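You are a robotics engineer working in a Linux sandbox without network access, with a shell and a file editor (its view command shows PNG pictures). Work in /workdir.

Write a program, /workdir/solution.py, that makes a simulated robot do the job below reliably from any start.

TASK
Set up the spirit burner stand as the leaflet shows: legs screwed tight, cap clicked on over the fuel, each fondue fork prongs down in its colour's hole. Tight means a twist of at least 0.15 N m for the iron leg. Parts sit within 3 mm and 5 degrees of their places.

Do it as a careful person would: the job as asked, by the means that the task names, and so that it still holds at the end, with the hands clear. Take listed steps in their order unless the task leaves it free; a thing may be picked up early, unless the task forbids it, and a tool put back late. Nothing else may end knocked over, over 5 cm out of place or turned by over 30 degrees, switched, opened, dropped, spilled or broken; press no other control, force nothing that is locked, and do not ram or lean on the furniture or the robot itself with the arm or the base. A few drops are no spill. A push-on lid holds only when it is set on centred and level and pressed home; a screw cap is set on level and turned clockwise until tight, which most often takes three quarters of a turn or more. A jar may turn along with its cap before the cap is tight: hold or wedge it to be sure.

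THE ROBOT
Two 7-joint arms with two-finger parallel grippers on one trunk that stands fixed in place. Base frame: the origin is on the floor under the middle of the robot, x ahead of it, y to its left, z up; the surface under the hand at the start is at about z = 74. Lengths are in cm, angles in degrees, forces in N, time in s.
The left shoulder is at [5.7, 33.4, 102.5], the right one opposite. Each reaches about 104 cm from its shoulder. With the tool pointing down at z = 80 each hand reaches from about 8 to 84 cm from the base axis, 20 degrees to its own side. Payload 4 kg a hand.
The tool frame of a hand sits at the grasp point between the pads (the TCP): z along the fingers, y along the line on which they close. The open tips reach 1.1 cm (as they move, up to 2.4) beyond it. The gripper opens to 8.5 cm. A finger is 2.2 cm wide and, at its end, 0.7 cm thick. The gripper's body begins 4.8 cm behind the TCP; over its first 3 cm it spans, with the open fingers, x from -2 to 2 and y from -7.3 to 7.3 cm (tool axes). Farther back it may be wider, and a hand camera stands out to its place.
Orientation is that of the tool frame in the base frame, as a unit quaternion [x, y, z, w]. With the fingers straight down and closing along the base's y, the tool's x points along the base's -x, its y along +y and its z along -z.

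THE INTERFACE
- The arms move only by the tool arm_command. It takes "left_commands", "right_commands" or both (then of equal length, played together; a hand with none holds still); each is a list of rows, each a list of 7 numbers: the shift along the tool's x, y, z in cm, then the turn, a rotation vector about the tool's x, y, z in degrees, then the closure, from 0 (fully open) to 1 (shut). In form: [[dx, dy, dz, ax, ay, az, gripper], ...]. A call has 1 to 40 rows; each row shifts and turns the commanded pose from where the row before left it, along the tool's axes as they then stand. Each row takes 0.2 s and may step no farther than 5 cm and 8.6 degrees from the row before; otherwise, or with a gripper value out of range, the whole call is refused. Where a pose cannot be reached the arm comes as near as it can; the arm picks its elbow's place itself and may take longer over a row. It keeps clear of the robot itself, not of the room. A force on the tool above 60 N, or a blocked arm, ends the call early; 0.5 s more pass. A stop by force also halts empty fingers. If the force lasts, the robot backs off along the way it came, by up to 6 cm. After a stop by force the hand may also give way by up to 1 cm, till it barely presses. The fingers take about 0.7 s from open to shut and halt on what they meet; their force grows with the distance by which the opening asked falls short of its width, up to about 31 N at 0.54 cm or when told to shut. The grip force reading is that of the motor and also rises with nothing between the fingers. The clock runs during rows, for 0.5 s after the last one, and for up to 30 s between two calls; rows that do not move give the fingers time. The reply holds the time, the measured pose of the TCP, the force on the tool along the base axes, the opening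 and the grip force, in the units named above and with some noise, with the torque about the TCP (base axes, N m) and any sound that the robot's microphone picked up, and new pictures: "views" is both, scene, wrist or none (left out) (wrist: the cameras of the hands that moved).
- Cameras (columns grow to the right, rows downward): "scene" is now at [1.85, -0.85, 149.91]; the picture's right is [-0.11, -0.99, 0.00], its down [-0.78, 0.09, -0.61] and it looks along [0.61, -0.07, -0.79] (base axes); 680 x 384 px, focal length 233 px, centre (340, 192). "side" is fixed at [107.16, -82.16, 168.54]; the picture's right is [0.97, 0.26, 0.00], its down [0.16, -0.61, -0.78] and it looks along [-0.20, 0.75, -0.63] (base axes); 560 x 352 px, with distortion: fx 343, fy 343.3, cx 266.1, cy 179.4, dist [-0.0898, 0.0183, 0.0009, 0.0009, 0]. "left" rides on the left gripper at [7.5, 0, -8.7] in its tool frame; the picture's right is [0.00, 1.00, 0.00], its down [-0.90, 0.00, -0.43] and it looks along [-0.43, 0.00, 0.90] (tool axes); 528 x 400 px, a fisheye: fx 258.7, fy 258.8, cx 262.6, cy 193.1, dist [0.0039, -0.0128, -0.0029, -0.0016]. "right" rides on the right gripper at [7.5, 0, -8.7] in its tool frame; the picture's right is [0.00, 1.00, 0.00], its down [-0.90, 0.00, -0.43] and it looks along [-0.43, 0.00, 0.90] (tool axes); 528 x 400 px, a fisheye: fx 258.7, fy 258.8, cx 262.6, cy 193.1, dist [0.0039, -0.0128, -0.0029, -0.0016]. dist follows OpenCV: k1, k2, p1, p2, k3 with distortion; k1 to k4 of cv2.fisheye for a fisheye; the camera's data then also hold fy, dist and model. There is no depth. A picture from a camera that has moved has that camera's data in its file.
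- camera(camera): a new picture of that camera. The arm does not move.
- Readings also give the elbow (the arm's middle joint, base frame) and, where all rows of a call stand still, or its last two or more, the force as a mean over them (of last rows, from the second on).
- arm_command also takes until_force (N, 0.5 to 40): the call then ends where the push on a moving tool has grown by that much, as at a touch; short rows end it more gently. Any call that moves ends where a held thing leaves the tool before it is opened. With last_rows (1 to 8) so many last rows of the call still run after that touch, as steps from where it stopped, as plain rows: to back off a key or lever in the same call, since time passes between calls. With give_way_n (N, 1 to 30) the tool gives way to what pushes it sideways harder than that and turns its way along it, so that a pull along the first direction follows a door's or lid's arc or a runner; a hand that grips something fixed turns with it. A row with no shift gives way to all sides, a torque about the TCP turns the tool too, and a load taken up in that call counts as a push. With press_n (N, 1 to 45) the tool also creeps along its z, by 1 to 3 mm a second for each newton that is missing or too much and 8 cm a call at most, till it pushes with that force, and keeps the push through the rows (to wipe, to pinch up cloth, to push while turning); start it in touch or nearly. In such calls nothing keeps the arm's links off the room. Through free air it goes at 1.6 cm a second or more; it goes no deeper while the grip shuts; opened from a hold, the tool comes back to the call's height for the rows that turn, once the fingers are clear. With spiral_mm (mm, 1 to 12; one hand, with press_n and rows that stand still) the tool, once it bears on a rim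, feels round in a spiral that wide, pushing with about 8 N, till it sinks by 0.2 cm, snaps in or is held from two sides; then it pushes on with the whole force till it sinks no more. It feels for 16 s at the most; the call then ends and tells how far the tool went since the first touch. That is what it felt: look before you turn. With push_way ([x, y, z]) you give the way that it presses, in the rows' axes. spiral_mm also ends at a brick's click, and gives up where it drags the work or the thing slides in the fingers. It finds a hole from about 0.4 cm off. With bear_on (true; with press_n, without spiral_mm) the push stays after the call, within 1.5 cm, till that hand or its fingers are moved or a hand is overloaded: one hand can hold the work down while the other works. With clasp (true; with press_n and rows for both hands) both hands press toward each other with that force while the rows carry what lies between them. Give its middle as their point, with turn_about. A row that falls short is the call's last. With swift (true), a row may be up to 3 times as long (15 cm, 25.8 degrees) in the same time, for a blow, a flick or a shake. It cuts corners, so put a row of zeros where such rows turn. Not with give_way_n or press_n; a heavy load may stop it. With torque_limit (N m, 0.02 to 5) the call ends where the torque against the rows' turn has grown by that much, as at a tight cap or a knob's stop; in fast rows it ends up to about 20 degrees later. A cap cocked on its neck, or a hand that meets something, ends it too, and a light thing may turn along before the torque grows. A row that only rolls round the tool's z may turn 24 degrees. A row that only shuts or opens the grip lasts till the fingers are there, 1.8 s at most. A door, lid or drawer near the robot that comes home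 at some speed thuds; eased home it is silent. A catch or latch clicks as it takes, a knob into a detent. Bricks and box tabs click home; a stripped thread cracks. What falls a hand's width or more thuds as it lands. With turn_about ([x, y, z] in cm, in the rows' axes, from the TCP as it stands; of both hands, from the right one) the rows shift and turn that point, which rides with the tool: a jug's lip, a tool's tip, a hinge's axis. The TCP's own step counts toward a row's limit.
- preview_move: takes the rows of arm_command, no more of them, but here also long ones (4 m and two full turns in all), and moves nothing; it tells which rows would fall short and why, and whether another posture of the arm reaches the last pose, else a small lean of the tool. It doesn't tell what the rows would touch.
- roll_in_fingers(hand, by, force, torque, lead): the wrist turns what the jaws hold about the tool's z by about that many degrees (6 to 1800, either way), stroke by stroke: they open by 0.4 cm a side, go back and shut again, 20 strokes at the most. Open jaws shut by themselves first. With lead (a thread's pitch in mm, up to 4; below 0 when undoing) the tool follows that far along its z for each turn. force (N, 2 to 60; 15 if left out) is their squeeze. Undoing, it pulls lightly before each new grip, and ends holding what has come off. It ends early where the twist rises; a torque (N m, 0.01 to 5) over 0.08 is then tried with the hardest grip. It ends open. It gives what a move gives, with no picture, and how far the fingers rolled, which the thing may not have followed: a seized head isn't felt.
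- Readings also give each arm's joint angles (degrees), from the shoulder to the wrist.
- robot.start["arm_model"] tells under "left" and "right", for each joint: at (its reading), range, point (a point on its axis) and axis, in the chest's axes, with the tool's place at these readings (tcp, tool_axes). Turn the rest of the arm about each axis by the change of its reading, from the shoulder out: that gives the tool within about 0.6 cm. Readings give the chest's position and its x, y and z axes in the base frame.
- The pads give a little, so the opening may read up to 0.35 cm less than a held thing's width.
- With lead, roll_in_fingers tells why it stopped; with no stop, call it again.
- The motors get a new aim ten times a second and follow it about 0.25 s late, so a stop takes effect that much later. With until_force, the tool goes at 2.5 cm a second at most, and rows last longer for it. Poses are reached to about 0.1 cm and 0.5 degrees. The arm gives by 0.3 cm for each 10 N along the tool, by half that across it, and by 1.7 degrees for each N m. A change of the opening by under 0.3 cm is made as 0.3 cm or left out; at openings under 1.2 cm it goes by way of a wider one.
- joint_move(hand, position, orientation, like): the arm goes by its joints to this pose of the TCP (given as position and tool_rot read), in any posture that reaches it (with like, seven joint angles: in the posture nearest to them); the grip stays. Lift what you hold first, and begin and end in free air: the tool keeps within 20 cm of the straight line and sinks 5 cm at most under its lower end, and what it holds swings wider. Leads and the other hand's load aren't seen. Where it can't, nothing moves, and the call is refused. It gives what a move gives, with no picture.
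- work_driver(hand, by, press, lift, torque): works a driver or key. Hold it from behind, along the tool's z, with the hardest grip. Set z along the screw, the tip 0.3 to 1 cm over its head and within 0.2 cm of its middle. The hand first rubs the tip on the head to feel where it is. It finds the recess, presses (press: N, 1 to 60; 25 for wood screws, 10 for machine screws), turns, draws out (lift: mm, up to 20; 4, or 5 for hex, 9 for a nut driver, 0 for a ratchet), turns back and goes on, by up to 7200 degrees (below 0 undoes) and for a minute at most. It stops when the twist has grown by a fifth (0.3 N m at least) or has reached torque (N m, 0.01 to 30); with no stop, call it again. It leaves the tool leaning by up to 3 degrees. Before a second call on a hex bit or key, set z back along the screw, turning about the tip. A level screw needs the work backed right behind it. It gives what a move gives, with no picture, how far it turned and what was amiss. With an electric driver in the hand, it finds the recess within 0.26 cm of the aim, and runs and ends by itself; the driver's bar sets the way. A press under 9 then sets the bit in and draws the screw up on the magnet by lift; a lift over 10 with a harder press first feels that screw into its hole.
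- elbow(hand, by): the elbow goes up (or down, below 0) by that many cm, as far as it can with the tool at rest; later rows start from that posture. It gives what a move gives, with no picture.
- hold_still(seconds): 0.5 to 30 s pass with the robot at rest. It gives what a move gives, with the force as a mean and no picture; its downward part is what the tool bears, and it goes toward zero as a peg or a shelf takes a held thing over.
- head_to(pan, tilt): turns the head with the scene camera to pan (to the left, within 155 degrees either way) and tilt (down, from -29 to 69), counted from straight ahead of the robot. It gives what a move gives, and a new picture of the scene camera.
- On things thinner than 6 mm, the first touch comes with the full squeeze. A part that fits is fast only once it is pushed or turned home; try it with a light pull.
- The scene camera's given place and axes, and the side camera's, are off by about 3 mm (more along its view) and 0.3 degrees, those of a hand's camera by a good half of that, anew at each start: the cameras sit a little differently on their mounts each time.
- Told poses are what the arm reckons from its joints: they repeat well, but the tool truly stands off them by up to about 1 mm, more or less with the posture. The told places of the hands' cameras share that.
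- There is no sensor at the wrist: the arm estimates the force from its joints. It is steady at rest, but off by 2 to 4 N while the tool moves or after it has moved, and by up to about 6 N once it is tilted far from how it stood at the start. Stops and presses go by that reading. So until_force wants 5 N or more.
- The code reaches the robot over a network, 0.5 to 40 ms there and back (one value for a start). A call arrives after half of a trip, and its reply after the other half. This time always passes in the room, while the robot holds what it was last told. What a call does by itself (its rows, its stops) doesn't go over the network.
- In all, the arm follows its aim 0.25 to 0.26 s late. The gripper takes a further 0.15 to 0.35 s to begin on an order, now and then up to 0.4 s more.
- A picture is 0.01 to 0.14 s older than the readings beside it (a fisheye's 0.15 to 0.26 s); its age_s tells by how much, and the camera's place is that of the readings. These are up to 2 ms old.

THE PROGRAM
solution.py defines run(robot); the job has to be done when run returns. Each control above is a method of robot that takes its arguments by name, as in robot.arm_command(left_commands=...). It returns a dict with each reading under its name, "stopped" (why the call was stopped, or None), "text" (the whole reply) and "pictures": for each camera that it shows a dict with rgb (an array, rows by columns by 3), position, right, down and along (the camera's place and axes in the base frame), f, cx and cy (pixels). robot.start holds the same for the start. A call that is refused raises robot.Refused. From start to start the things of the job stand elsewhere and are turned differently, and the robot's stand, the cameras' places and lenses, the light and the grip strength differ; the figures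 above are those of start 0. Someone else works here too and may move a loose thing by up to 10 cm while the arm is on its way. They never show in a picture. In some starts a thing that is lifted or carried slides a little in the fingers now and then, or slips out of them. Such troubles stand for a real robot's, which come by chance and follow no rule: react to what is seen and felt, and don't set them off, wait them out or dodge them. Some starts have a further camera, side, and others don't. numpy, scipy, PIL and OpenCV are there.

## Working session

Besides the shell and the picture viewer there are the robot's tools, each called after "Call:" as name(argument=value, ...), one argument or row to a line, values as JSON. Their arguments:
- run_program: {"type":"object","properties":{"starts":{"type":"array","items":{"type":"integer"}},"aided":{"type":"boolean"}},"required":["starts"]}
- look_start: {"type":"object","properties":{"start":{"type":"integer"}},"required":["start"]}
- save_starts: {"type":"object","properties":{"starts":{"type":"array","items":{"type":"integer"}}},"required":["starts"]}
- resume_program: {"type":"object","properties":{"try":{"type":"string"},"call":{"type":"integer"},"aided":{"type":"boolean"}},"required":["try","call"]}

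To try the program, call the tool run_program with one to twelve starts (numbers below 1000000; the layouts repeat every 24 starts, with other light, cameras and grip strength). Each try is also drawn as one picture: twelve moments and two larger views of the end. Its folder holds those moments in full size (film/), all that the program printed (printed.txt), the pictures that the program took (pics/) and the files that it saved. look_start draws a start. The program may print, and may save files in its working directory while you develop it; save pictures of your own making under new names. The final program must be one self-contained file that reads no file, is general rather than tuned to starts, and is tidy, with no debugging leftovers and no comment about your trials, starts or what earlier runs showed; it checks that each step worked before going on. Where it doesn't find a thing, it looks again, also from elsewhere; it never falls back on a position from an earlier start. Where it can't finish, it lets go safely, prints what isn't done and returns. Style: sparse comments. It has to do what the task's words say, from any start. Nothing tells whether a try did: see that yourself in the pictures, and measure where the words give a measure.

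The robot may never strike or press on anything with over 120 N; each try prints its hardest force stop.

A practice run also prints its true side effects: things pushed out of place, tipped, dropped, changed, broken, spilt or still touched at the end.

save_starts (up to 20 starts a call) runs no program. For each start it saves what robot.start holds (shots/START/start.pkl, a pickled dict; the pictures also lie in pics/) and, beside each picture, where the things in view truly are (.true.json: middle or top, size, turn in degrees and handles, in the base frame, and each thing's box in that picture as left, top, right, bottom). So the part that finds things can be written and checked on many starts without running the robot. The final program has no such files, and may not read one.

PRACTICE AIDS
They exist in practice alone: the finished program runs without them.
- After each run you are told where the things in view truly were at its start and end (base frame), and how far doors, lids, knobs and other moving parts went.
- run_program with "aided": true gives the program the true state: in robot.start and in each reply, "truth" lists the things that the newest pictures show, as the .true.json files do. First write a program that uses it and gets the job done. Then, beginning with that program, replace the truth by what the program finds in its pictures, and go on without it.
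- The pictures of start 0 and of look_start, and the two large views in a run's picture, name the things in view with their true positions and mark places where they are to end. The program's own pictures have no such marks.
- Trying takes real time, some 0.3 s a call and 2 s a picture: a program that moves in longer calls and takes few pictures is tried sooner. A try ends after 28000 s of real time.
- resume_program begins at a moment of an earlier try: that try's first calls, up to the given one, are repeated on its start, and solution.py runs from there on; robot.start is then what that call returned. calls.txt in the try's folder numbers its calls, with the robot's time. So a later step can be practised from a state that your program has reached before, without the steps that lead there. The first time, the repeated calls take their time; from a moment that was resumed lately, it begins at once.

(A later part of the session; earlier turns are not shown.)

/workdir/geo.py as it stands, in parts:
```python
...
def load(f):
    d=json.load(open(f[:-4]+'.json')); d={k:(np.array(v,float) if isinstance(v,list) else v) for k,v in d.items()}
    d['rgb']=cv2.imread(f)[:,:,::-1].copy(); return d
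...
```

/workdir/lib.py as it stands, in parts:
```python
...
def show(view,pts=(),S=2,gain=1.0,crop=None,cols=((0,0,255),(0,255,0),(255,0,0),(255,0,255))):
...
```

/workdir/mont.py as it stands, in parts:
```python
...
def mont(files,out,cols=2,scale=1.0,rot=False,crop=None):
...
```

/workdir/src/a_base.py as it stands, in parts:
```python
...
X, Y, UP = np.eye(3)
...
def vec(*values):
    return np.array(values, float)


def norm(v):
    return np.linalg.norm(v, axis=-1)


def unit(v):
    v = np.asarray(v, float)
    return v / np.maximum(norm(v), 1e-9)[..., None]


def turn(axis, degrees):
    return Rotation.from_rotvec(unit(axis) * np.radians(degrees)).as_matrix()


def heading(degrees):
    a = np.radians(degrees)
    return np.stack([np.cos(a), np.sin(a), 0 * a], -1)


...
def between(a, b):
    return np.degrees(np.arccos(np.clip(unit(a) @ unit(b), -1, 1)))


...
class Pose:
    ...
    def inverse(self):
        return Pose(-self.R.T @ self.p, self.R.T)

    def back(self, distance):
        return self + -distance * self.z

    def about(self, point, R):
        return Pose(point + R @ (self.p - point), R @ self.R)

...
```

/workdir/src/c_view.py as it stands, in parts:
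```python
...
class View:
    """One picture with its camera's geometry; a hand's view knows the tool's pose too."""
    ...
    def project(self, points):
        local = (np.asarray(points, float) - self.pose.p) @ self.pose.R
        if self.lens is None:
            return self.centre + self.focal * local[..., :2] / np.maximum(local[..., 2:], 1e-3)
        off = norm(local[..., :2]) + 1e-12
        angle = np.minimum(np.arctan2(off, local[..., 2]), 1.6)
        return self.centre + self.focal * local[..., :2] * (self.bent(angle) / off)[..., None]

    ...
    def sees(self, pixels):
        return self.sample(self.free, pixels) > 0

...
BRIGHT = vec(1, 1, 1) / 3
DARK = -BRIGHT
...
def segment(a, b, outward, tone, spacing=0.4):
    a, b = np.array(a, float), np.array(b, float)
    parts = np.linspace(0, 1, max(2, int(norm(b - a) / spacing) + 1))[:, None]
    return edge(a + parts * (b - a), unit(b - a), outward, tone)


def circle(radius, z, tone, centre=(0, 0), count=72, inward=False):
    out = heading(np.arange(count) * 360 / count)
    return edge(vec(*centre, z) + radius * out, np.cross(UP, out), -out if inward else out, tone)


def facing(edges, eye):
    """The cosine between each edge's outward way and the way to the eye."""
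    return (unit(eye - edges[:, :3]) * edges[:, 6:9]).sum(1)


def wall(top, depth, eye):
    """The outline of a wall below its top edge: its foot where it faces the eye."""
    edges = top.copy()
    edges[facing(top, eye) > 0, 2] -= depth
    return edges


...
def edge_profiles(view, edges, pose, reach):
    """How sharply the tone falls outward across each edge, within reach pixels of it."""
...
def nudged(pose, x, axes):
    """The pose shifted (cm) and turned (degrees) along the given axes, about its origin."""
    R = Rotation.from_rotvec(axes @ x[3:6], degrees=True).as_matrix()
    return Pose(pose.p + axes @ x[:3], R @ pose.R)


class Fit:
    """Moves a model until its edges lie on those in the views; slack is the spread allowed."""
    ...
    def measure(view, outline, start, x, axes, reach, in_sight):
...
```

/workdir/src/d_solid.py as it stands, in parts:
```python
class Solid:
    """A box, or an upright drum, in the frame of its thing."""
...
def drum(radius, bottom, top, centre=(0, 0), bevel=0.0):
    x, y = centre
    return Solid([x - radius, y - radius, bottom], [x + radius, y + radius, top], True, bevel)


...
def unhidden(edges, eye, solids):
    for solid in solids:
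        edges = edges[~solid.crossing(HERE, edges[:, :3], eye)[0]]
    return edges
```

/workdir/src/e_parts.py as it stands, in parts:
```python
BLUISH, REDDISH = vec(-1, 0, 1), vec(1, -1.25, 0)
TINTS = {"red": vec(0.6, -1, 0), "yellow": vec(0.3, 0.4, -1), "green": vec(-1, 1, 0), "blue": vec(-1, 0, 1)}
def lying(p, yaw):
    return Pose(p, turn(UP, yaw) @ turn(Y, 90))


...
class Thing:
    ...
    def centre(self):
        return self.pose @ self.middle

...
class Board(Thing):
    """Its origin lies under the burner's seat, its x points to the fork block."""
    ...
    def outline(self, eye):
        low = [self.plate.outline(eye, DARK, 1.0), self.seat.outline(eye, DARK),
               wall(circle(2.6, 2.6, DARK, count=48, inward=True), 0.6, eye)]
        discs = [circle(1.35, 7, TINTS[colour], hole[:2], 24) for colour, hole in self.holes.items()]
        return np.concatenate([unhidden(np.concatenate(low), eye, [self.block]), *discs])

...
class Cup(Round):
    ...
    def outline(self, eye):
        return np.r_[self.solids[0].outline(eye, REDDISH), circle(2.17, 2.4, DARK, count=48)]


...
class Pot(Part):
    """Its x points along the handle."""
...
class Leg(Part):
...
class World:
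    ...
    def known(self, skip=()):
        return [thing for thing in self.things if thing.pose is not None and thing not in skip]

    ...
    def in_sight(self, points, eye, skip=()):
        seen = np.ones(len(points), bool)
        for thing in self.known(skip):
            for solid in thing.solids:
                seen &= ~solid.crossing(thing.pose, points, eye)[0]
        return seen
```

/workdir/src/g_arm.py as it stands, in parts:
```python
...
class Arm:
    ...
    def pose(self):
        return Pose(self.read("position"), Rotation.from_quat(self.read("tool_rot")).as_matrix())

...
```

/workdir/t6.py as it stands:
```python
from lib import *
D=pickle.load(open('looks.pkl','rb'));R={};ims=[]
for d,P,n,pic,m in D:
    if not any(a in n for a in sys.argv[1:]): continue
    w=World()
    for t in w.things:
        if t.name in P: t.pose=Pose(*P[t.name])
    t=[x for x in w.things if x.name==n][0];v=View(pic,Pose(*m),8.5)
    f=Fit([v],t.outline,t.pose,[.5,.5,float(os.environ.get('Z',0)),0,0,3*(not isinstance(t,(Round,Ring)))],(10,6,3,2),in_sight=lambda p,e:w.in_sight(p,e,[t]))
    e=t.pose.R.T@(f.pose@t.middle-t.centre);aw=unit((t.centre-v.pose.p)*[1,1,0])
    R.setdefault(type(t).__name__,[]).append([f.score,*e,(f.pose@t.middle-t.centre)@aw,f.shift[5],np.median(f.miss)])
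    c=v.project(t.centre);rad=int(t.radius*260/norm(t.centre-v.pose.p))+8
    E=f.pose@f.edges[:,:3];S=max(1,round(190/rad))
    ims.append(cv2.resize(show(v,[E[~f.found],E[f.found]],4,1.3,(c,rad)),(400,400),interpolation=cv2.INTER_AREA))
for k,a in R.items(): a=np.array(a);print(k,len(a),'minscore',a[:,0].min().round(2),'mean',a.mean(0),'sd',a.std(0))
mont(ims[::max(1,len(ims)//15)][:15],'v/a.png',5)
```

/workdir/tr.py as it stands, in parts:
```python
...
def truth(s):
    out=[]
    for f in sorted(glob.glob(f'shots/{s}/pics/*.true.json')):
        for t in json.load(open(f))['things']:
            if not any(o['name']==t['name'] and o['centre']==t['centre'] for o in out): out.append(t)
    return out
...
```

View /workdir/start0/pics/000_scene.png

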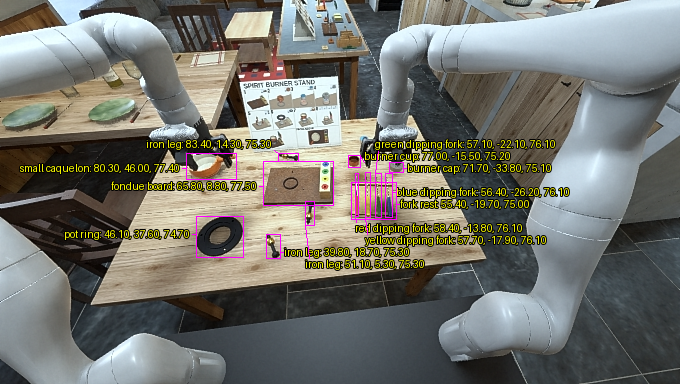

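```bash
cd /workdir; cat mont.py tr.py; time python t6.py cup tin cap; cat runs/015_start0/*.txt | head -60; ls runs/015_start0
```

```text
import sys,cv2,numpy as np
def mont(files,out,cols=2,scale=1.0,rot=False,crop=None):
    ims=[]
    for f in files:
        im=cv2.imread(f) if isinstance(f,str) else f
        if crop: im=im[crop[1]:crop[3],crop[0]:crop[2]]
        if rot: im=im[::-1,::-1]
        im=cv2.resize(np.ascontiguousarray(im),None,fx=scale,fy=scale,interpolation=cv2.INTER_CUBIC)
        if isinstance(f,str): cv2.putText(im,f.split('/')[-1][:-4],(5,15),0,.5,(0,255,255),1)
        ims.append(im)
    H=max(i.shape[0] for i in ims);W=max(i.shape[1] for i in ims)
    ims=[np.pad(i,((0,H-i.shape[0]),(0,W-i.shape[1]),(0,0))) for i in ims]
    while len(ims)%cols: ims.append(np.zeros_like(ims[0]))
    cv2.imwrite(out,np.vstack([np.hstack(ims[i:i+cols]) for i in range(0,len(ims),cols)]))
if __name__=='__main__':
    mont(sys.argv[4:],sys.argv[1],int(sys.argv[2]),float(sys.argv[3]))
import json,glob,pickle
def truth(s):
    out=[]
    for f in sorted(glob.glob(f'shots/{s}/pics/*.true.json')):
        for t in json.load(open(f))['things']:
            if not any(o['name']==t['name'] and o['centre']==t['centre'] for o in out): out.append(t)
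    return out
if __name__=='__main__':
  for s in range(24):
    T=truth(s)
    d=pickle.load(open(f'shots/{s}/start.pkl','rb'))
    print(s, d['left_position'][:2],d['right_position'][:2],d['head pan, tilt'], 'side' in d['pictures'])
    print('   ', '; '.join(f"{t['name'].replace('dipping fork','').replace('burner ','')} {t['centre'][0]:.0f},{t['centre'][1]:.0f}@{t['yaw']:.0f}" for t in sorted(T,key=lambda t:t['name'])))
Cup 8 minscore 0.34 mean [ 0.39  -0.005 -0.051 -0.    -0.006  0.    -1.429] sd [0.06  0.066 0.111 0.    0.103 0.    0.565]
Tin 8 minscore 0.17 mean [ 0.656  0.035 -0.022  0.     0.016 -0.    -0.091] sd [0.204 0.124 0.085 0.    0.066 0.    0.226]
Cap 8 minscore 0.49 mean [ 0.903  0.027 -0.054  0.     0.106 -0.     0.204] sd [0.177 0.103 0.103 0.    0.078 0.    0.118]
1 1.0 s arm_command
2 1.0 s camera
3 2.4 s arm_command
4 2.4 s camera
5 4.9 s joint_move
6 7.9 s joint_move
7 9.1 s head_to
8 11.2 s joint_move
9 13.2 s joint_move
10 13.3 s camera
11 15.6 s joint_move
12 17.5 s joint_move
13 17.5 s camera
14 18.9 s joint_move
15 20.6 s joint_move
16 20.6 s camera
17 23.2 s joint_move
18 27.0 s joint_move
19 27.0 s camera
20 29.0 s joint_move
21 35.0 s joint_move
22 35.0 s camera
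23 40.1 s joint_move
24 40.2 s camera
25 44.4 s joint_move
26 47.4 s joint_move
27 50.4 s joint_move
28 50.4 s camera
29 52.8 s joint_move
30 52.9 s camera
31 54.8 s joint_move
32 56.0 s joint_move
33 56.1 s camera
34 59.2 s joint_move
35 60.4 s joint_move
36 60.4 s camera
37 61.6 s joint_move
38 63.7 s joint_move
39 63.8 s camera
40 64.7 s joint_move
41 64.8 s camera
42 65.7 s joint_move
43 65.8 s camera
44 66.7 s joint_move
45 66.8 s camera
46 69.3 s joint_move
clock 69.3
calls.txt
film
film.png
log.pkl
pics
printed.txt
solution.py
real	0m1.121s
user	0m1.217s
sys	0m0.092s
```

View /workdir/v/a.png

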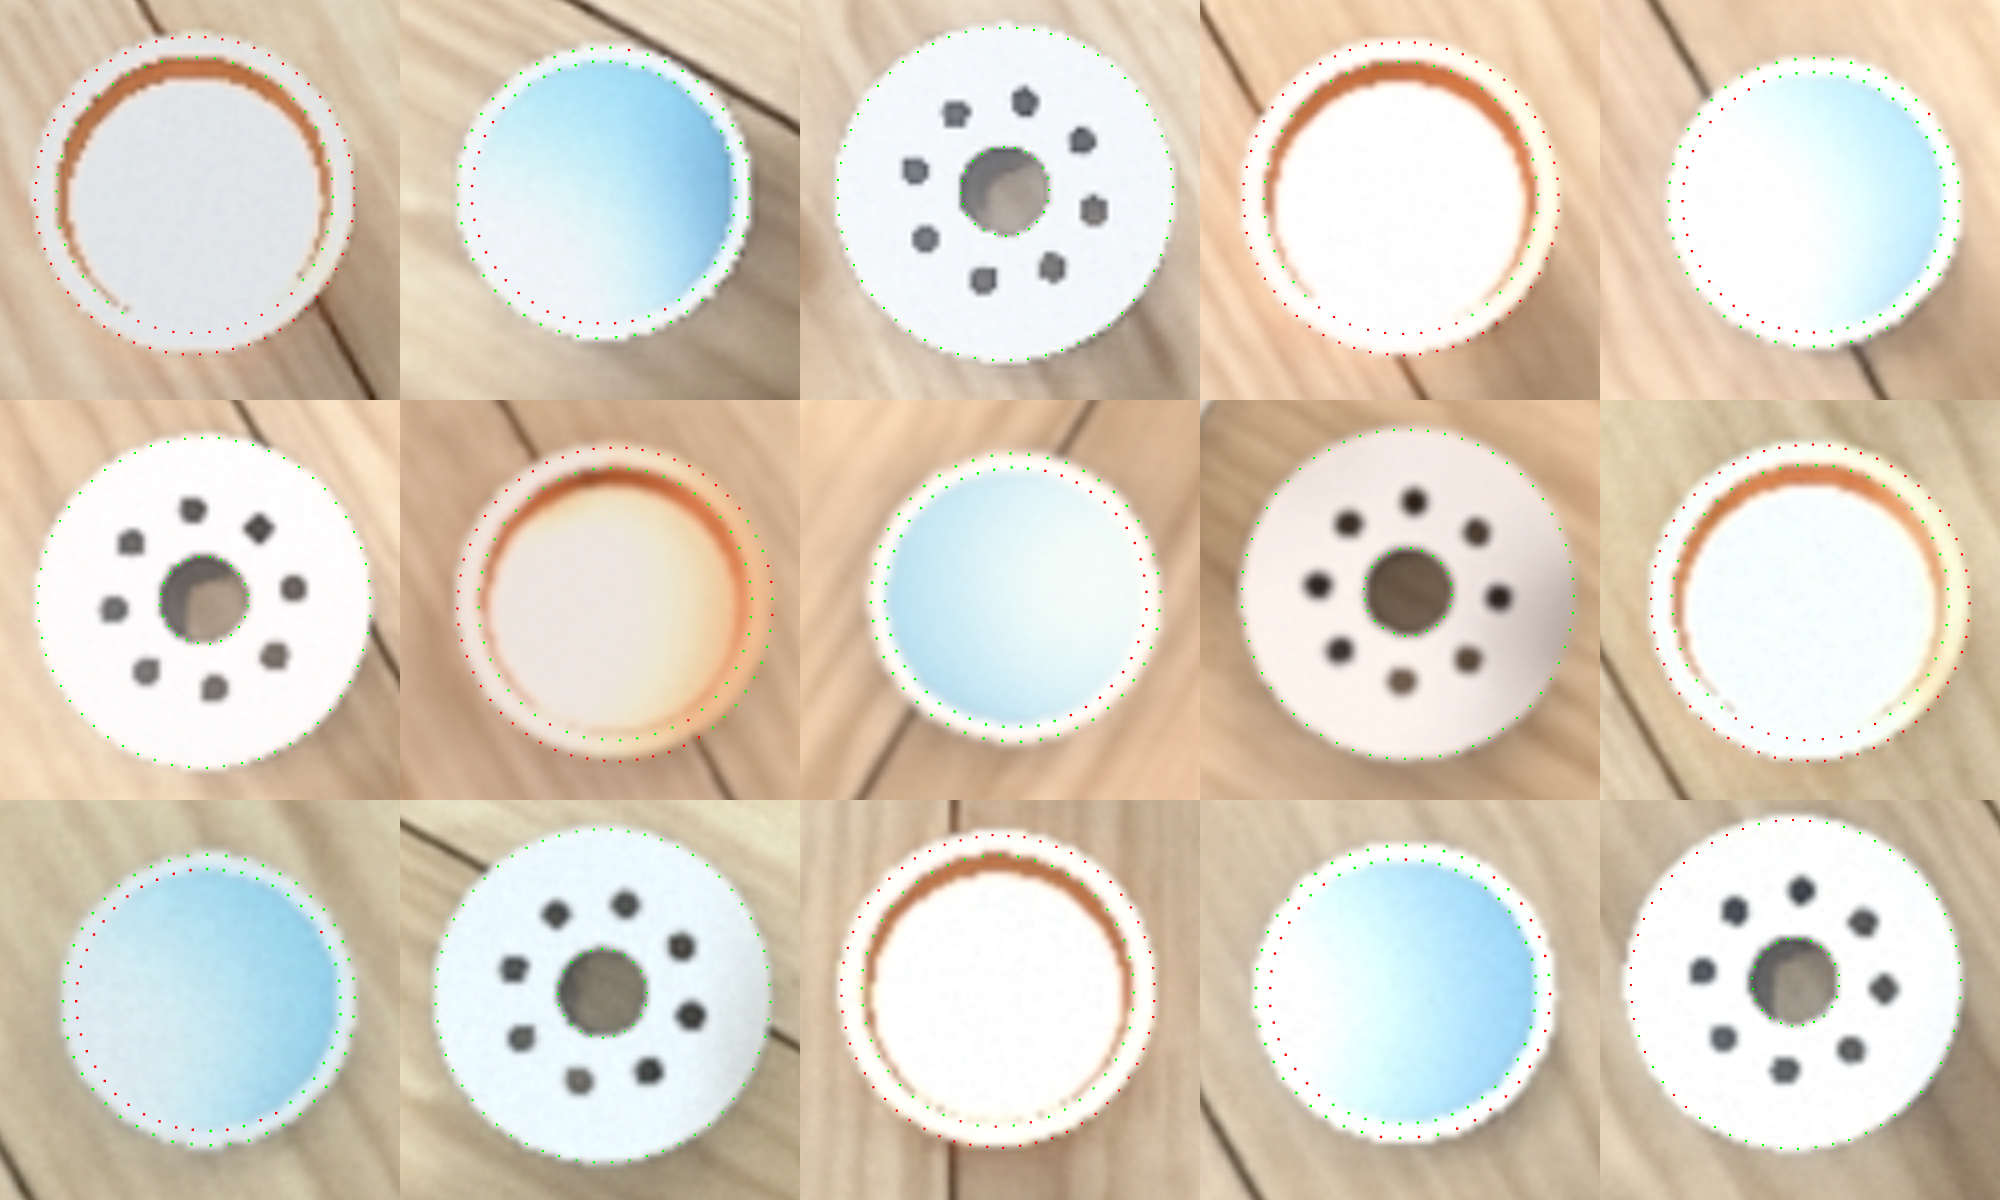

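```bash
cd /workdir; python t6.py board; python - <<'E'
from lib import *
D=pickle.load(open('looks.pkl','rb'));ims=[]
for d,P,n,pic,m in D:
    if n!='board': continue
    w=World();w.board.pose=Pose(*P['board']);v=View(pic,Pose(*m),8.5)
    f=Fit([v],w.board.outline,w.board.pose,[.5,.5,0,0,0,3],(10,6,3,2))
    E=f.pose@f.edges[:,:3];ims.append(show(v,[E[~f.found],E[f.found],f.pose@Board.studs],2,1.2))
mont([ims[0],ims[9]],'v/a.png',2)
E
```

```text
Board 16 minscore 0.72 mean [ 0.785 -0.193 -0.04  -0.     0.045 -0.024 -0.111] sd [0.037 0.125 0.106 0.    0.174 0.309 0.03 ]
```

View /workdir/v/a.png

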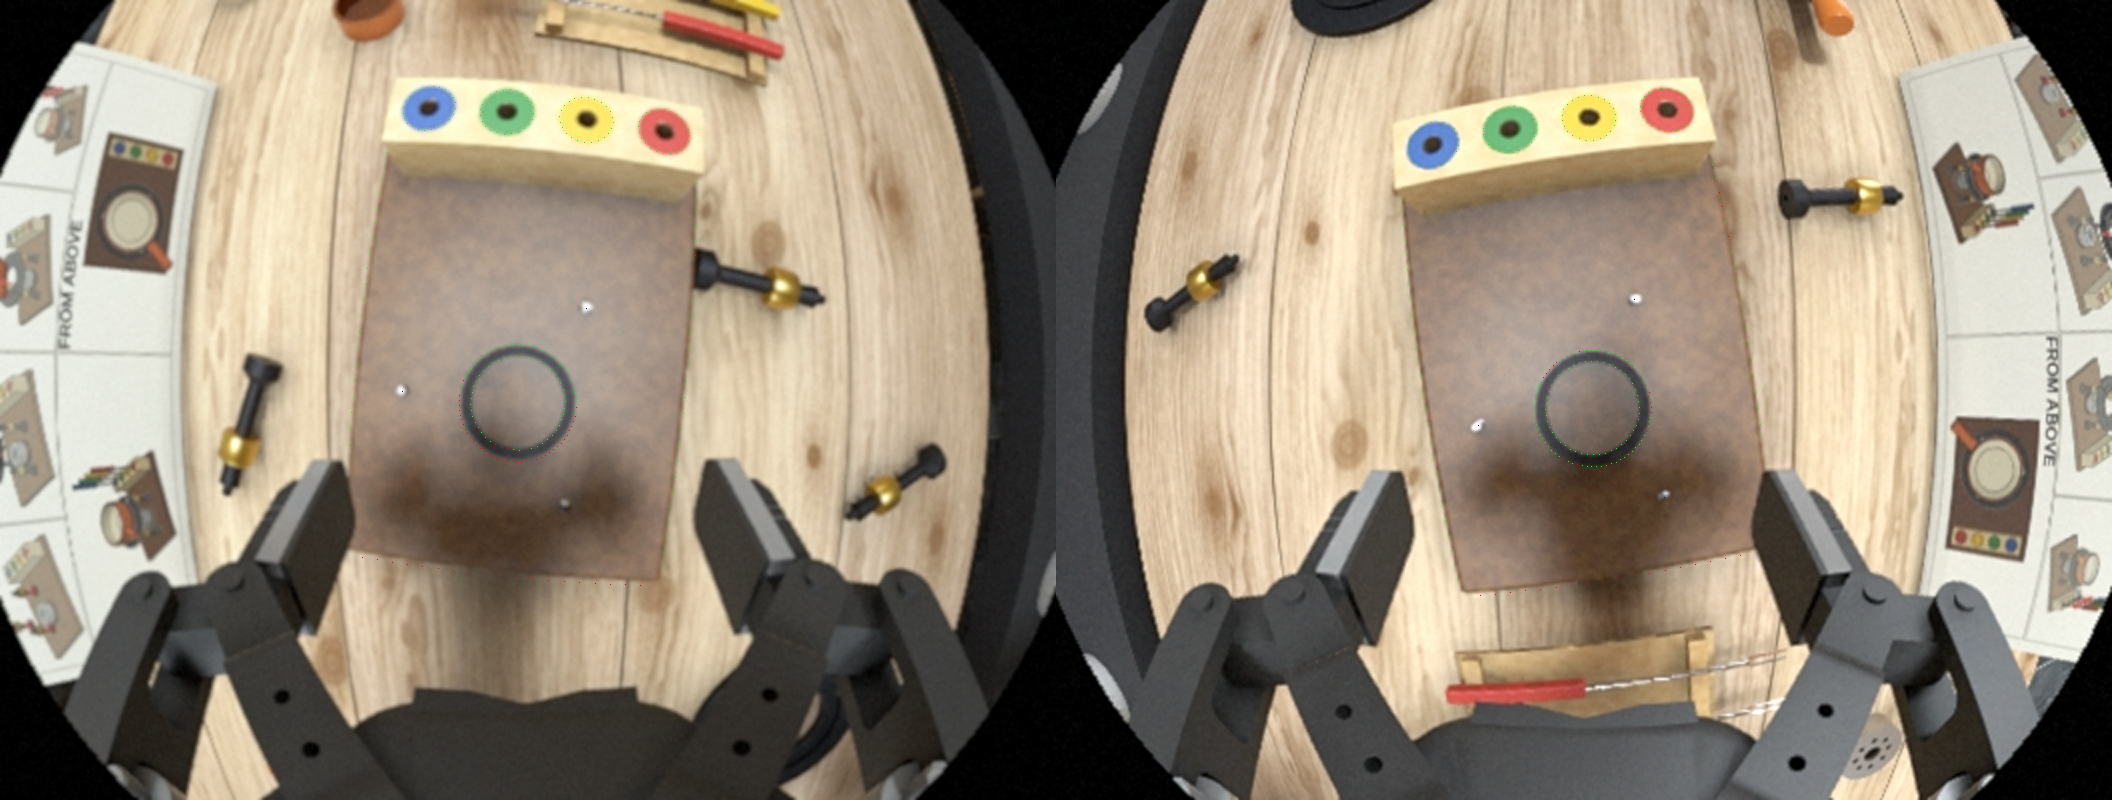

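```bash
cd /workdir; cat > tune.py <<'E'
from lib import *
def looks():
    for d,P,n,pic,m in pickle.load(open('looks.pkl','rb')):
        w=World()
        for t in w.things:
            if t.name in P: t.pose=Pose(*P[t.name])
        yield d,w,n,View(pic,Pose(*m),8.5)
def tune(make,P,items,slack,reaches=(6,4,3,2,2,2),prior=.3,bias=.25):
    """items: [view,pose,in_sight]"""
    keys=list(P);p0=np.array([P[k] for k in keys],float);p=p0.copy();n=len(p);xs=np.zeros((len(items),7));sp=np.maximum(np.r_[slack,bias],1e-5)
    for reach in reaches:
        rows=[]
        for i,(v,pose0,ins) in enumerate(items):
            pose=nudged(pose0,xs[i],np.eye(3));eye=pose.inverse()@v.pose.p
            out=lambda e,p=p:make(dict(zip(keys,p)),e)
            E=out(eye);tag=lambda e:np.c_[E,np.arange(len(E))]
            J,miss,wt,ed=Fit.measure(v,tag,pose0,xs[i],np.eye(3),reach,ins)
            idx=ed[:,12].astype(int);pix,nor,*_=edge_profiles(v,E,pose,reach);G=np.zeros((len(idx),n))
            for k in range(n):
                for h in(1e-4,-1e-4):
                    E2=out(eye,p+h*np.eye(n)[k])
                    if len(E2)==len(E): G[:,k]=((v.project(pose@E2[:,:3])-pix)*nor).sum(1)[idx]/h;break
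            G[np.abs(G)>300]=0
            rows.append((J,G,miss,wt))
        st=np.zeros_like(xs);dp=np.zeros(n)
        for sc in np.geomspace(max(reach/2,.6),.45,6):
            H=np.eye(n)/prior**2;b=-(p-p0)/prior**2;back=[]
            for i,(J,G,miss,wt) in enumerate(rows):
                w=wt/(1+((miss-J@st[i]-G@dp)/sc)**2)**2
                A=np.linalg.inv(J.T@(J*w[:,None])+np.diag(sp**-2.));B=J.T@(G*w[:,None]);c=J.T@(w*miss)-xs[i]/sp**2
                H+=G.T@(G*w[:,None])-B.T@A@B;b+=G.T@(w*miss)-B.T@A@c;back.append((A,B,c))
            dp=np.linalg.solve(H,b);st=np.array([A@(c-B@dp) for A,B,c in back])
        res=np.concatenate([(np.abs(m-J@s-G@dp)<1)&(w>.15) for (J,G,m,w),s in zip(rows,st)])
        xs+=st;p=p+dp
    sd=np.sqrt(np.diag(np.linalg.inv(H)))
    print(len(items),'views score',res.mean().round(3),' '.join(f'{k}={a:.3f}({s:.3f})' for k,a,s in zip(keys,p,sd)));print('pose mean',xs.mean(0),'sd',xs.std(0))
    return dict(zip(keys,p)),[nudged(it[1],x,np.eye(3)) for it,x in zip(items,xs)]
def items_of(cls,far=38,cone=48,only=None):
    out=[]
    for d,w,n,v in looks():
        for t in w.known():
            if isinstance(t,cls) and norm(t.centre-v.pose.p)<far and between(t.centre-v.pose.p,v.pose.z)<cone and v.sees(v.project(t.centre[None]))[0] and (only is None or only(t)):
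                out.append([v,t.pose,lambda p,e,w=w,t=t:w.in_sight(p,e,[t])])
    return out
def overlay(make,P,items,poses,mid,rad,k=12,cols=4,px=450):
    ims=[]
    for (v,_,ins),pose in list(zip(items,poses))[::max(1,len(items)//k)][:k]:
        f=Fit([v],lambda e:make(P,e),pose,[.02]*6,(2,),in_sight=ins);E=f.pose@f.edges[:,:3];c=pose@mid;r=int(rad*260/norm(c-v.pose.p))+6
        if f.count>7: ims.append(cv2.resize(show(v,[E[~f.found],E[f.found]],6,1.4,(v.project(c),r)),(px,px),interpolation=cv2.INTER_AREA))
    mont(ims,'v/a.png',cols)
E
cat > t7.py <<'E'
from tune import *
P=dict(x0=-10.15,x1=17.35,y=9.5,bev=.25,so=3.18,si=2.6,sh=2.6,hx=14.6,hy=0,hs=4,hz=7,dr=1.35,hr=.5,r1=6.5,r2=6.5,r3=6.5,t1=0,t2=0,t3=0,sr=.3,st=2.8)
def make(P,eye):
    low=[Solid([P['x0'],-P['y'],0],[P['x1'],P['y'],2],bevel=P['bev']).outline(eye,DARK,1.0),drum(P['so'],2,P['sh']).outline(eye,DARK),wall(circle(P['si'],P['sh'],DARK,count=48,inward=True),P['sh']-2,eye)]
    for i,a in zip('123',(90,210,330)):
        c=P['r'+i]*heading(a)+P['t'+i]*heading(a+90);low.append(drum(P['sr'],2,P['st'],c[:2]).outline(eye,BRIGHT))
    for k,c in enumerate(Board.holes):
        m=(P['hx'],P['hy']+(k-1.5)*P['hs']);low+=[circle(P['dr'],P['hz'],TINTS[c],m,24),circle(P['hr'],P['hz'],DARK,m,12)]
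    return np.r_[unhidden(np.concatenate(low[:6]),eye,[Board.block]),np.concatenate(low[6:])]
I=items_of(Board,42,40);P,poses=tune(make,P,I,[.25,.25,.06,.1,.1,.5])
print(np.mean([it[1].R.T@(p.p-it[1].p) for it,p in zip(I,poses)],0))
E
time python t7.py
```

```text
17 views score 0.958 x0=-9.901(0.044) x1=17.357(0.147) y=9.419(0.034) bev=0.086(0.121) so=3.053(0.010) si=2.579(0.008) sh=2.692(0.049) hx=14.486(0.026) hy=-0.001(0.009) hs=4.000(0.009) hz=7.064(0.047) dr=1.351(0.008) hr=0.466(0.008) r1=6.412(0.025) r2=6.372(0.028) r3=6.410(0.017) t1=0.013(0.017) t2=-0.013(0.020) t3=-0.008(0.014) sr=0.228(0.011) st=2.802(0.076)
pose mean [ 0.002 -0.029  0.001 -0.002 -0.001 -0.025 -0.   ] sd [0.123 0.138 0.034 0.017 0.015 0.311 0.083]
[-0.104 -0.039  0.001]
real	0m8.198s
user	0m7.775s
sys	0m0.292s
```

```bash
cd /workdir; python - <<'E'
from lib import *
import collections
S=collections.defaultdict(collections.Counter)
for s in range(64):
    for t in truth(s): S[t['name']][tuple(t['size'])]+=1
for k,v in S.items(): print(k,dict(v))
print(truth(0)[:3])
E
cat > t8.py <<'E'
from tune import *
P=dict(fr=1.3,fh=1.1,fb=.1,sr=.58,c0=5.3,c1=7.2,cr=1.3,cb=.25,nr=.68,n1=8.7,pr=.3,top=9.4,f0=0)
L=Leg('l')
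def make(P,eye):
    L.solids=(drum(P['fr'],P['f0'],P['fh'],bevel=P['fb']),drum(P['sr'],P['fh'],P['c0']),drum(P['cr'],P['c0'],P['c1'],bevel=P['cb']),drum(P['nr'],P['c1'],P['n1']),drum(P['pr'],P['n1'],P['top'],bevel=.15))
    return L.outline(eye)
I=items_of(Leg,30,45);P,poses=tune(make,P,I,[.15,.15,.06,.1,.1,1.5],bias=.15)
overlay(make,P,I,poses,vec(0,0,4.7),5.2,8)
E
time python t8.py
```

```text
fondue board {(27.5, 19.0, 7.0): 64}
burner cup {(5.0, 5.0, 2.4): 64}
fuel tin {(4.1, 4.1, 2.8): 64}
pot ring {(15.6, 15.6, 1.5): 64}
small caquelon {(19.8, 12.9, 6.8): 64}
red dipping fork {(1.1, 1.1, 22.0): 64}
yellow dipping fork {(1.1, 1.1, 22.0): 64}
green dipping fork {(1.1, 1.1, 22.0): 64}
blue dipping fork {(1.1, 1.1, 22.0): 64}
iron leg {(2.6, 2.6, 9.4): 192}
burner cap {(5.7, 5.7, 2.2): 64}
fork rest {(17.0, 17.0, 1.9): 57}
leaflet {(42.0, 19.3, 26.5): 28}
[{'name': 'fondue board', 'centre': [65.8, 8.8, 77.5], 'size': [27.5, 19.0, 7.0], 'yaw': -96.0, 'tilt': 0, 'foot_top_z': [74.0, 81.0], 'box': [61, 149, 222, 271]}, {'name': 'burner cup', 'centre': [77.0, -15.5, 75.2], 'size': [5.0, 5.0, 2.4], 'yaw': -16.0, 'tilt': 0, 'foot_top_z': [74.0, 76.4], 'box': [56, 239, 79, 265]}, {'name': 'fuel tin', 'centre': [90.0, -22.5, 75.4], 'size': [4.1, 4.1, 2.8], 'yaw': 110.0, 'tilt': 0, 'foot_top_z': [74.0, 76.8], 'box': [58, 277, 77, 296]}]
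41 views score 0.631 fr=1.235(0.008) fh=1.099(0.029) fb=0.107(0.037) sr=0.554(0.004) c0=5.055(0.024) c1=6.893(0.025) cr=1.223(0.006) cb=0.280(0.028) nr=0.634(0.007) n1=8.557(0.025) pr=0.305(0.010) top=9.408(0.026) f0=0.048(0.026)
pose mean [ 0.007 -0.     0.001  0.     0.     0.242 -0.005] sd [0.112 0.08  0.015 0.003 0.002 0.989 0.069]
real	0m14.675s
user	0m14.493s
sys	0m0.267s
```

View /workdir/v/a.png

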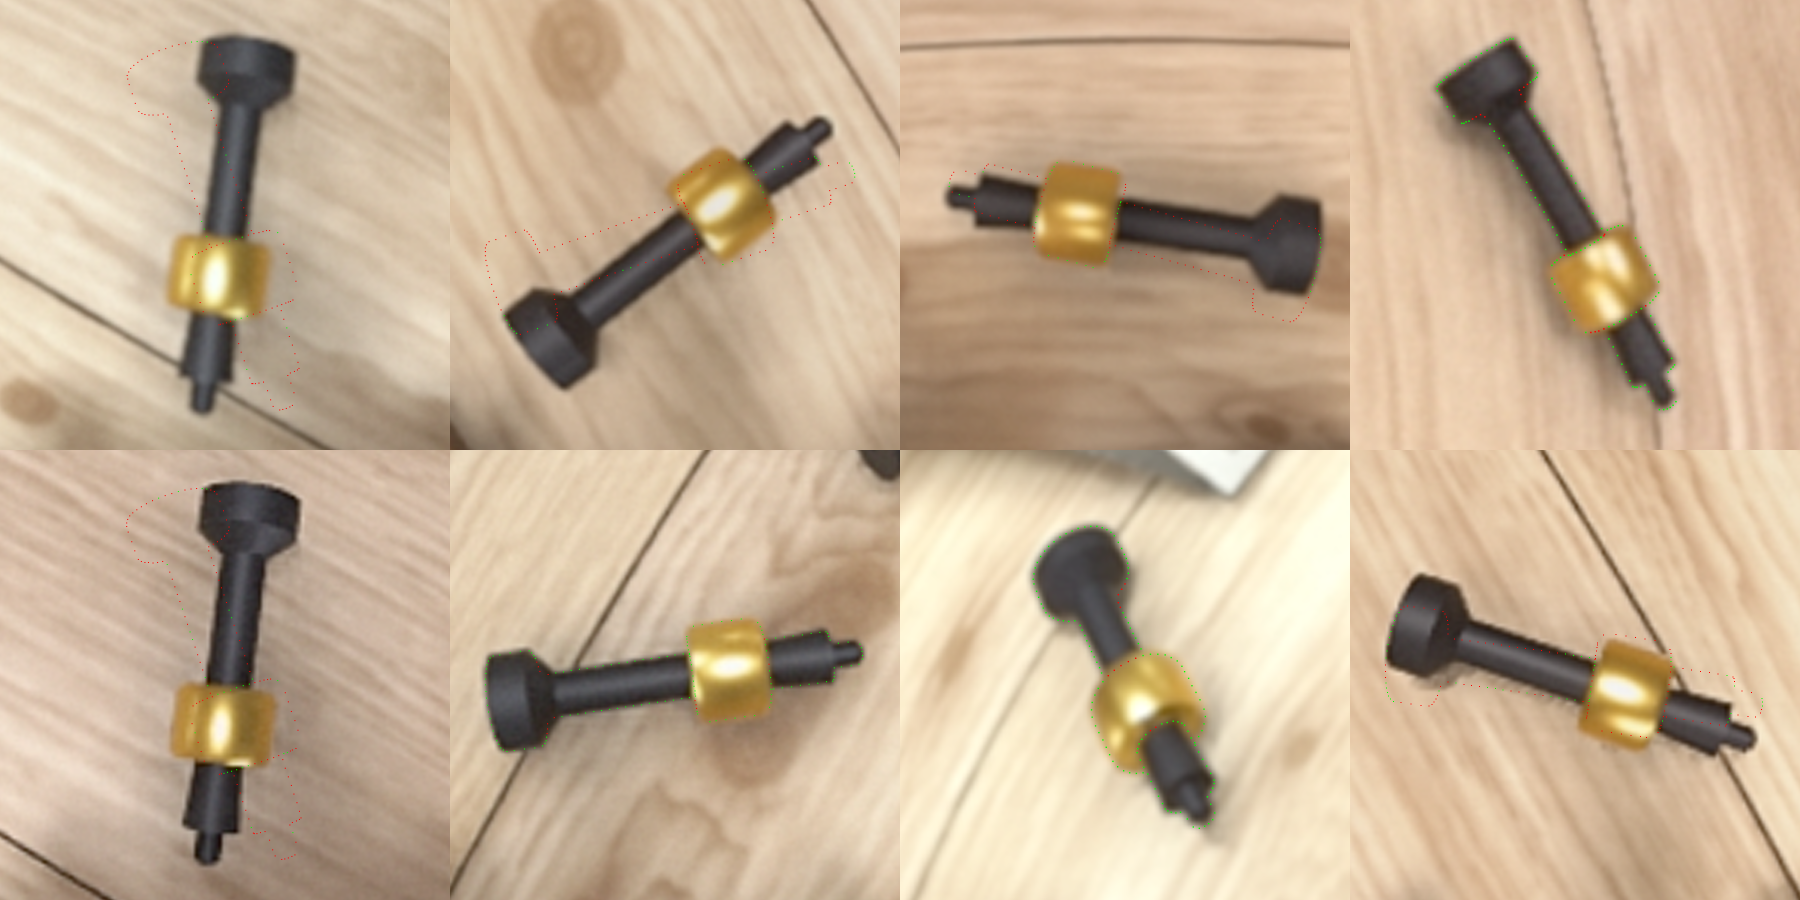

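```bash
cd /workdir; cat > t8.py <<'E'
from tune import *
P=dict(fr=1.25,fh=1.1,fb=.1,kr=.9,kh=1.4,sr=.55,c0=5.05,c1=6.9,cr=1.25,cb=.25,nr=.63,n1=8.55,pr=.3,top=9.4,f0=0)
L=Leg('l')
def make(P,eye):
    L.solids=(drum(P['fr'],P['f0'],P['fh'],bevel=P['fb']),drum(P['sr'],1.6,P['c0']),drum(P['cr'],P['c0'],P['c1'],bevel=P['cb']),drum(P['nr'],P['c1'],P['n1']),drum(P['pr'],P['n1'],P['top'],bevel=.15),drum(P['kr'],P['fh'],P['kh'],bevel=.14))
    return L.outline(eye)
I=items_of(Leg,30,45)
for it in I:
    c=it[1]@vec(0,0,4.7)
    fs=[Fit([it[0]],lambda e:make(P,e),it[1].about(c,turn(UP,a)),[.3,.3,0,0,0,4],(6,3,2)) for a in(-24,-16,-8,0,8,16,24)];it[1]=max(fs,key=lambda f:f.score).pose
P,poses=tune(make,P,I,[.15,.15,.06,.1,.1,1.5],bias=.15)
P=dict(ro=6.45,ri=5.95,h=6.8,hz=5.4,hr=1.15,h1=13.4,hb=.3)
def make(P,eye):
        handle = Solid([-P['hr'], -P['hr'], 7.2], [P['hr'], P['hr'], P['h1']], True, P['hb'])
        grip = lying([0, 0, P['hz']], 0)
        edges = handle.outline(grip.inverse() @ eye, vec(1, -0.5, -1))
        edges = np.c_[grip @ edges[:, :3], edges[:, 3:6] @ grip.R.T, edges[:, 6:9] @ grip.R.T, edges[:, 9:]]
        edges = unhidden(edges[edges[:, 0] > 7.6], eye, Pot.solids[:1])
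        return np.r_[circle(P['ri'], P['h'], vec(-0.6, 0.5, 0.5), count=90), edges]
I=items_of(Pot,40,48);P,poses=tune(make,P,I,[.2,.2,.06,.1,.1,1.5],bias=.15)
overlay(make,P,I,poses,vec(3,0,5),11.5,8)
E
time python t8.py
```

```text
41 views score 0.793 fr=1.232(0.006) fh=1.053(0.023) fb=0.108(0.031) kr=0.867(0.014) kh=1.416(0.020) sr=0.551(0.003) c0=5.015(0.018) c1=6.845(0.018) cr=1.221(0.006) cb=0.266(0.019) nr=0.631(0.006) n1=8.515(0.019) pr=0.302(0.008) top=9.369(0.020) f0=0.010(0.020)
pose mean [-0.     0.001 -0.     0.    -0.     0.032 -0.01 ] sd [0.018 0.019 0.016 0.003 0.003 0.179 0.085]
13 views score 0.858 ro=6.450(0.300) ri=5.916(0.023) h=6.170(0.074) hz=5.325(0.103) hr=1.019(0.010) h1=13.134(0.065) hb=-0.310(0.100)
pose mean [ 0.015  0.023 -0.002 -0.004  0.002 -0.065 -0.004] sd [0.092 0.122 0.028 0.008 0.007 0.371 0.045]
real	0m26.438s
user	0m26.138s
sys	0m0.504s
```

View /workdir/v/a.png

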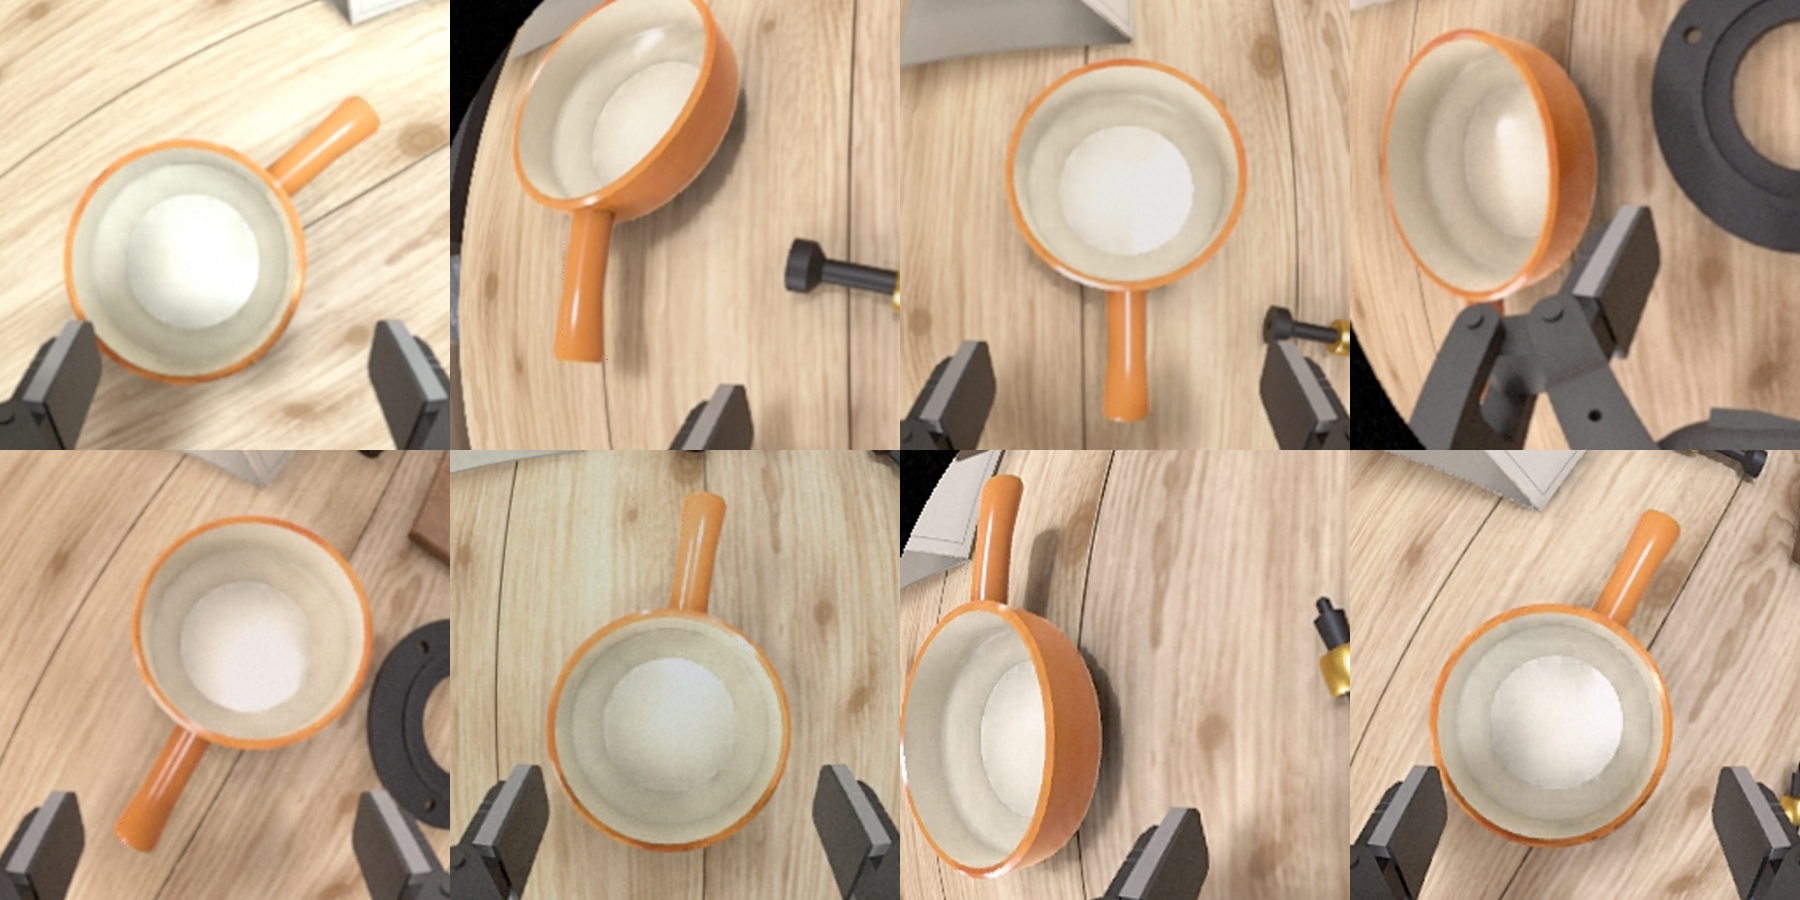

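```bash
cd /workdir; cat > t8.py <<'E'
from tune import *
P=dict(ro=6.45,ri=5.92,h=6.2,z0=4.8,z1=5.7,r0=1.0,r1=1.1,h1=13.2)
OR=vec(1,-.5,-1)
def make(P,eye):
    a,b=vec(7.5,0,P['z0']),vec(P['h1']-.4,0,P['z1']);n=unit(np.cross(b-a,eye-a))
    hs=[segment(a+s*P['r0']*n,b+s*P['r1']*n,s*n,OR,.3) for s in(1,-1)]
    e=unhidden(np.concatenate(hs),eye,[drum(6.45,0,6.2)])
    o=circle(P['ro'],P['h'],OR,count=90);o=o[(facing(o,eye)<-.05)&(o[:,0]<6)]
    return np.r_[circle(P['ri'],P['h'],vec(-0.6,0.5,0.5),count=90),e,o]
I=items_of(Pot,45,50);P,poses=tune(make,P,I,[.2,.2,.06,.1,.1,1.5],bias=.15)
def oblique(I): return [i for i in I if between(i[1].p-i[0].pose.p,-UP)>22]
P=dict(ro=2.5,ri=2.17,h=2.4)
def make(P,eye):
    i=circle(P['ri'],P['h'],DARK,count=48)
    return np.r_[drum(P['ro'],0,P['h']).outline(eye,REDDISH),i]
I=oblique(items_of(Cup,45,50));P,poses=tune(make,P,I,[.2,.2,.04,.1,.1,0],bias=.15);overlay(make,P,I,poses,vec(0,0,1.2),3.5,6,6,300);a=cv2.imread('v/a.png')
P=dict(ro=2.05,ri=1.85,h=2.8,g=2.8)
make=lambda P,eye:np.r_[circle(P['ri'],P['g'],BLUISH,count=48),drum(P['ro'],0,P['h']).outline(eye,BLUISH)]
I=oblique(items_of(Tin,45,50));P,poses=tune(make,P,I,[.2,.2,.04,.1,.1,0],bias=.15);overlay(make,P,I,poses,vec(0,0,1.2),3.5,6,6,300);b=cv2.imread('v/a.png')
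P=dict(ro=2.85,ri=.75,h=2.2)
make=lambda P,eye:np.r_[circle(P['ri'],P['h'],DARK,count=24),drum(P['ro'],0,P['h']).outline(eye,BLUISH)]
I=oblique(items_of(Cap,45,50));P,poses=tune(make,P,I,[.2,.2,.04,.1,.1,0],bias=.15);overlay(make,P,I,poses,vec(0,0,1.2),3.5,6,6,300);c=cv2.imread('v/a.png')
mont([a,b,c],'v/a.png',1)
P=dict(ro=7.8,ri=3.7,h=1.0)
make=lambda P,eye:np.r_[drum(P['ro'],0,P['h']).outline(eye,DARK,.5),wall(circle(P['ri'],P['h'],DARK,count=48,inward=True),P['h'],eye)]
I=items_of(Ring,45,50);P,poses=tune(make,P,I,[.2,.2,.04,.1,.1,0],bias=.15)
E
time python t8.py
```

```text
13 views score 0.953 ro=6.388(0.025) ri=5.919(0.023) h=6.162(0.073) z0=4.826(0.116) z1=5.511(0.166) r0=0.976(0.014) r1=1.189(0.019) h1=13.221(0.298)
pose mean [ 0.016  0.025 -0.001 -0.002  0.002 -0.175 -0.   ] sd [0.093 0.121 0.029 0.009 0.006 0.279 0.045]
30 views score 0.896 ro=2.435(0.007) ri=2.132(0.006) h=2.347(0.016)
pose mean [-0.033  0.027  0.003 -0.    -0.001  0.    -0.009] sd [0.104 0.135 0.005 0.002 0.002 0.    0.053]
18 views score 0.675 ro=1.833(0.011) ri=1.851(0.008) h=2.832(0.054) g=2.799(0.052)
pose mean [-0.06   0.033  0.    -0.001 -0.001 -0.     0.013] sd [0.103 0.093 0.009 0.002 0.003 0.    0.083]
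13 views score 0.832 ro=2.851(0.012) ri=0.719(0.009) h=2.186(0.035)
pose mean [ 0.005  0.009 -0.    -0.     0.001  0.    -0.011] sd [0.076 0.096 0.008 0.002 0.001 0.    0.067]
14 views score 0.998 ro=7.804(0.014) ri=3.751(0.006) h=0.818(0.035)
pose mean [ 0.023 -0.02   0.003  0.002  0.001  0.    -0.012] sd [0.108 0.166 0.02  0.005 0.011 0.    0.092]
real	0m8.570s
user	0m8.155s
sys	0m0.580s
```

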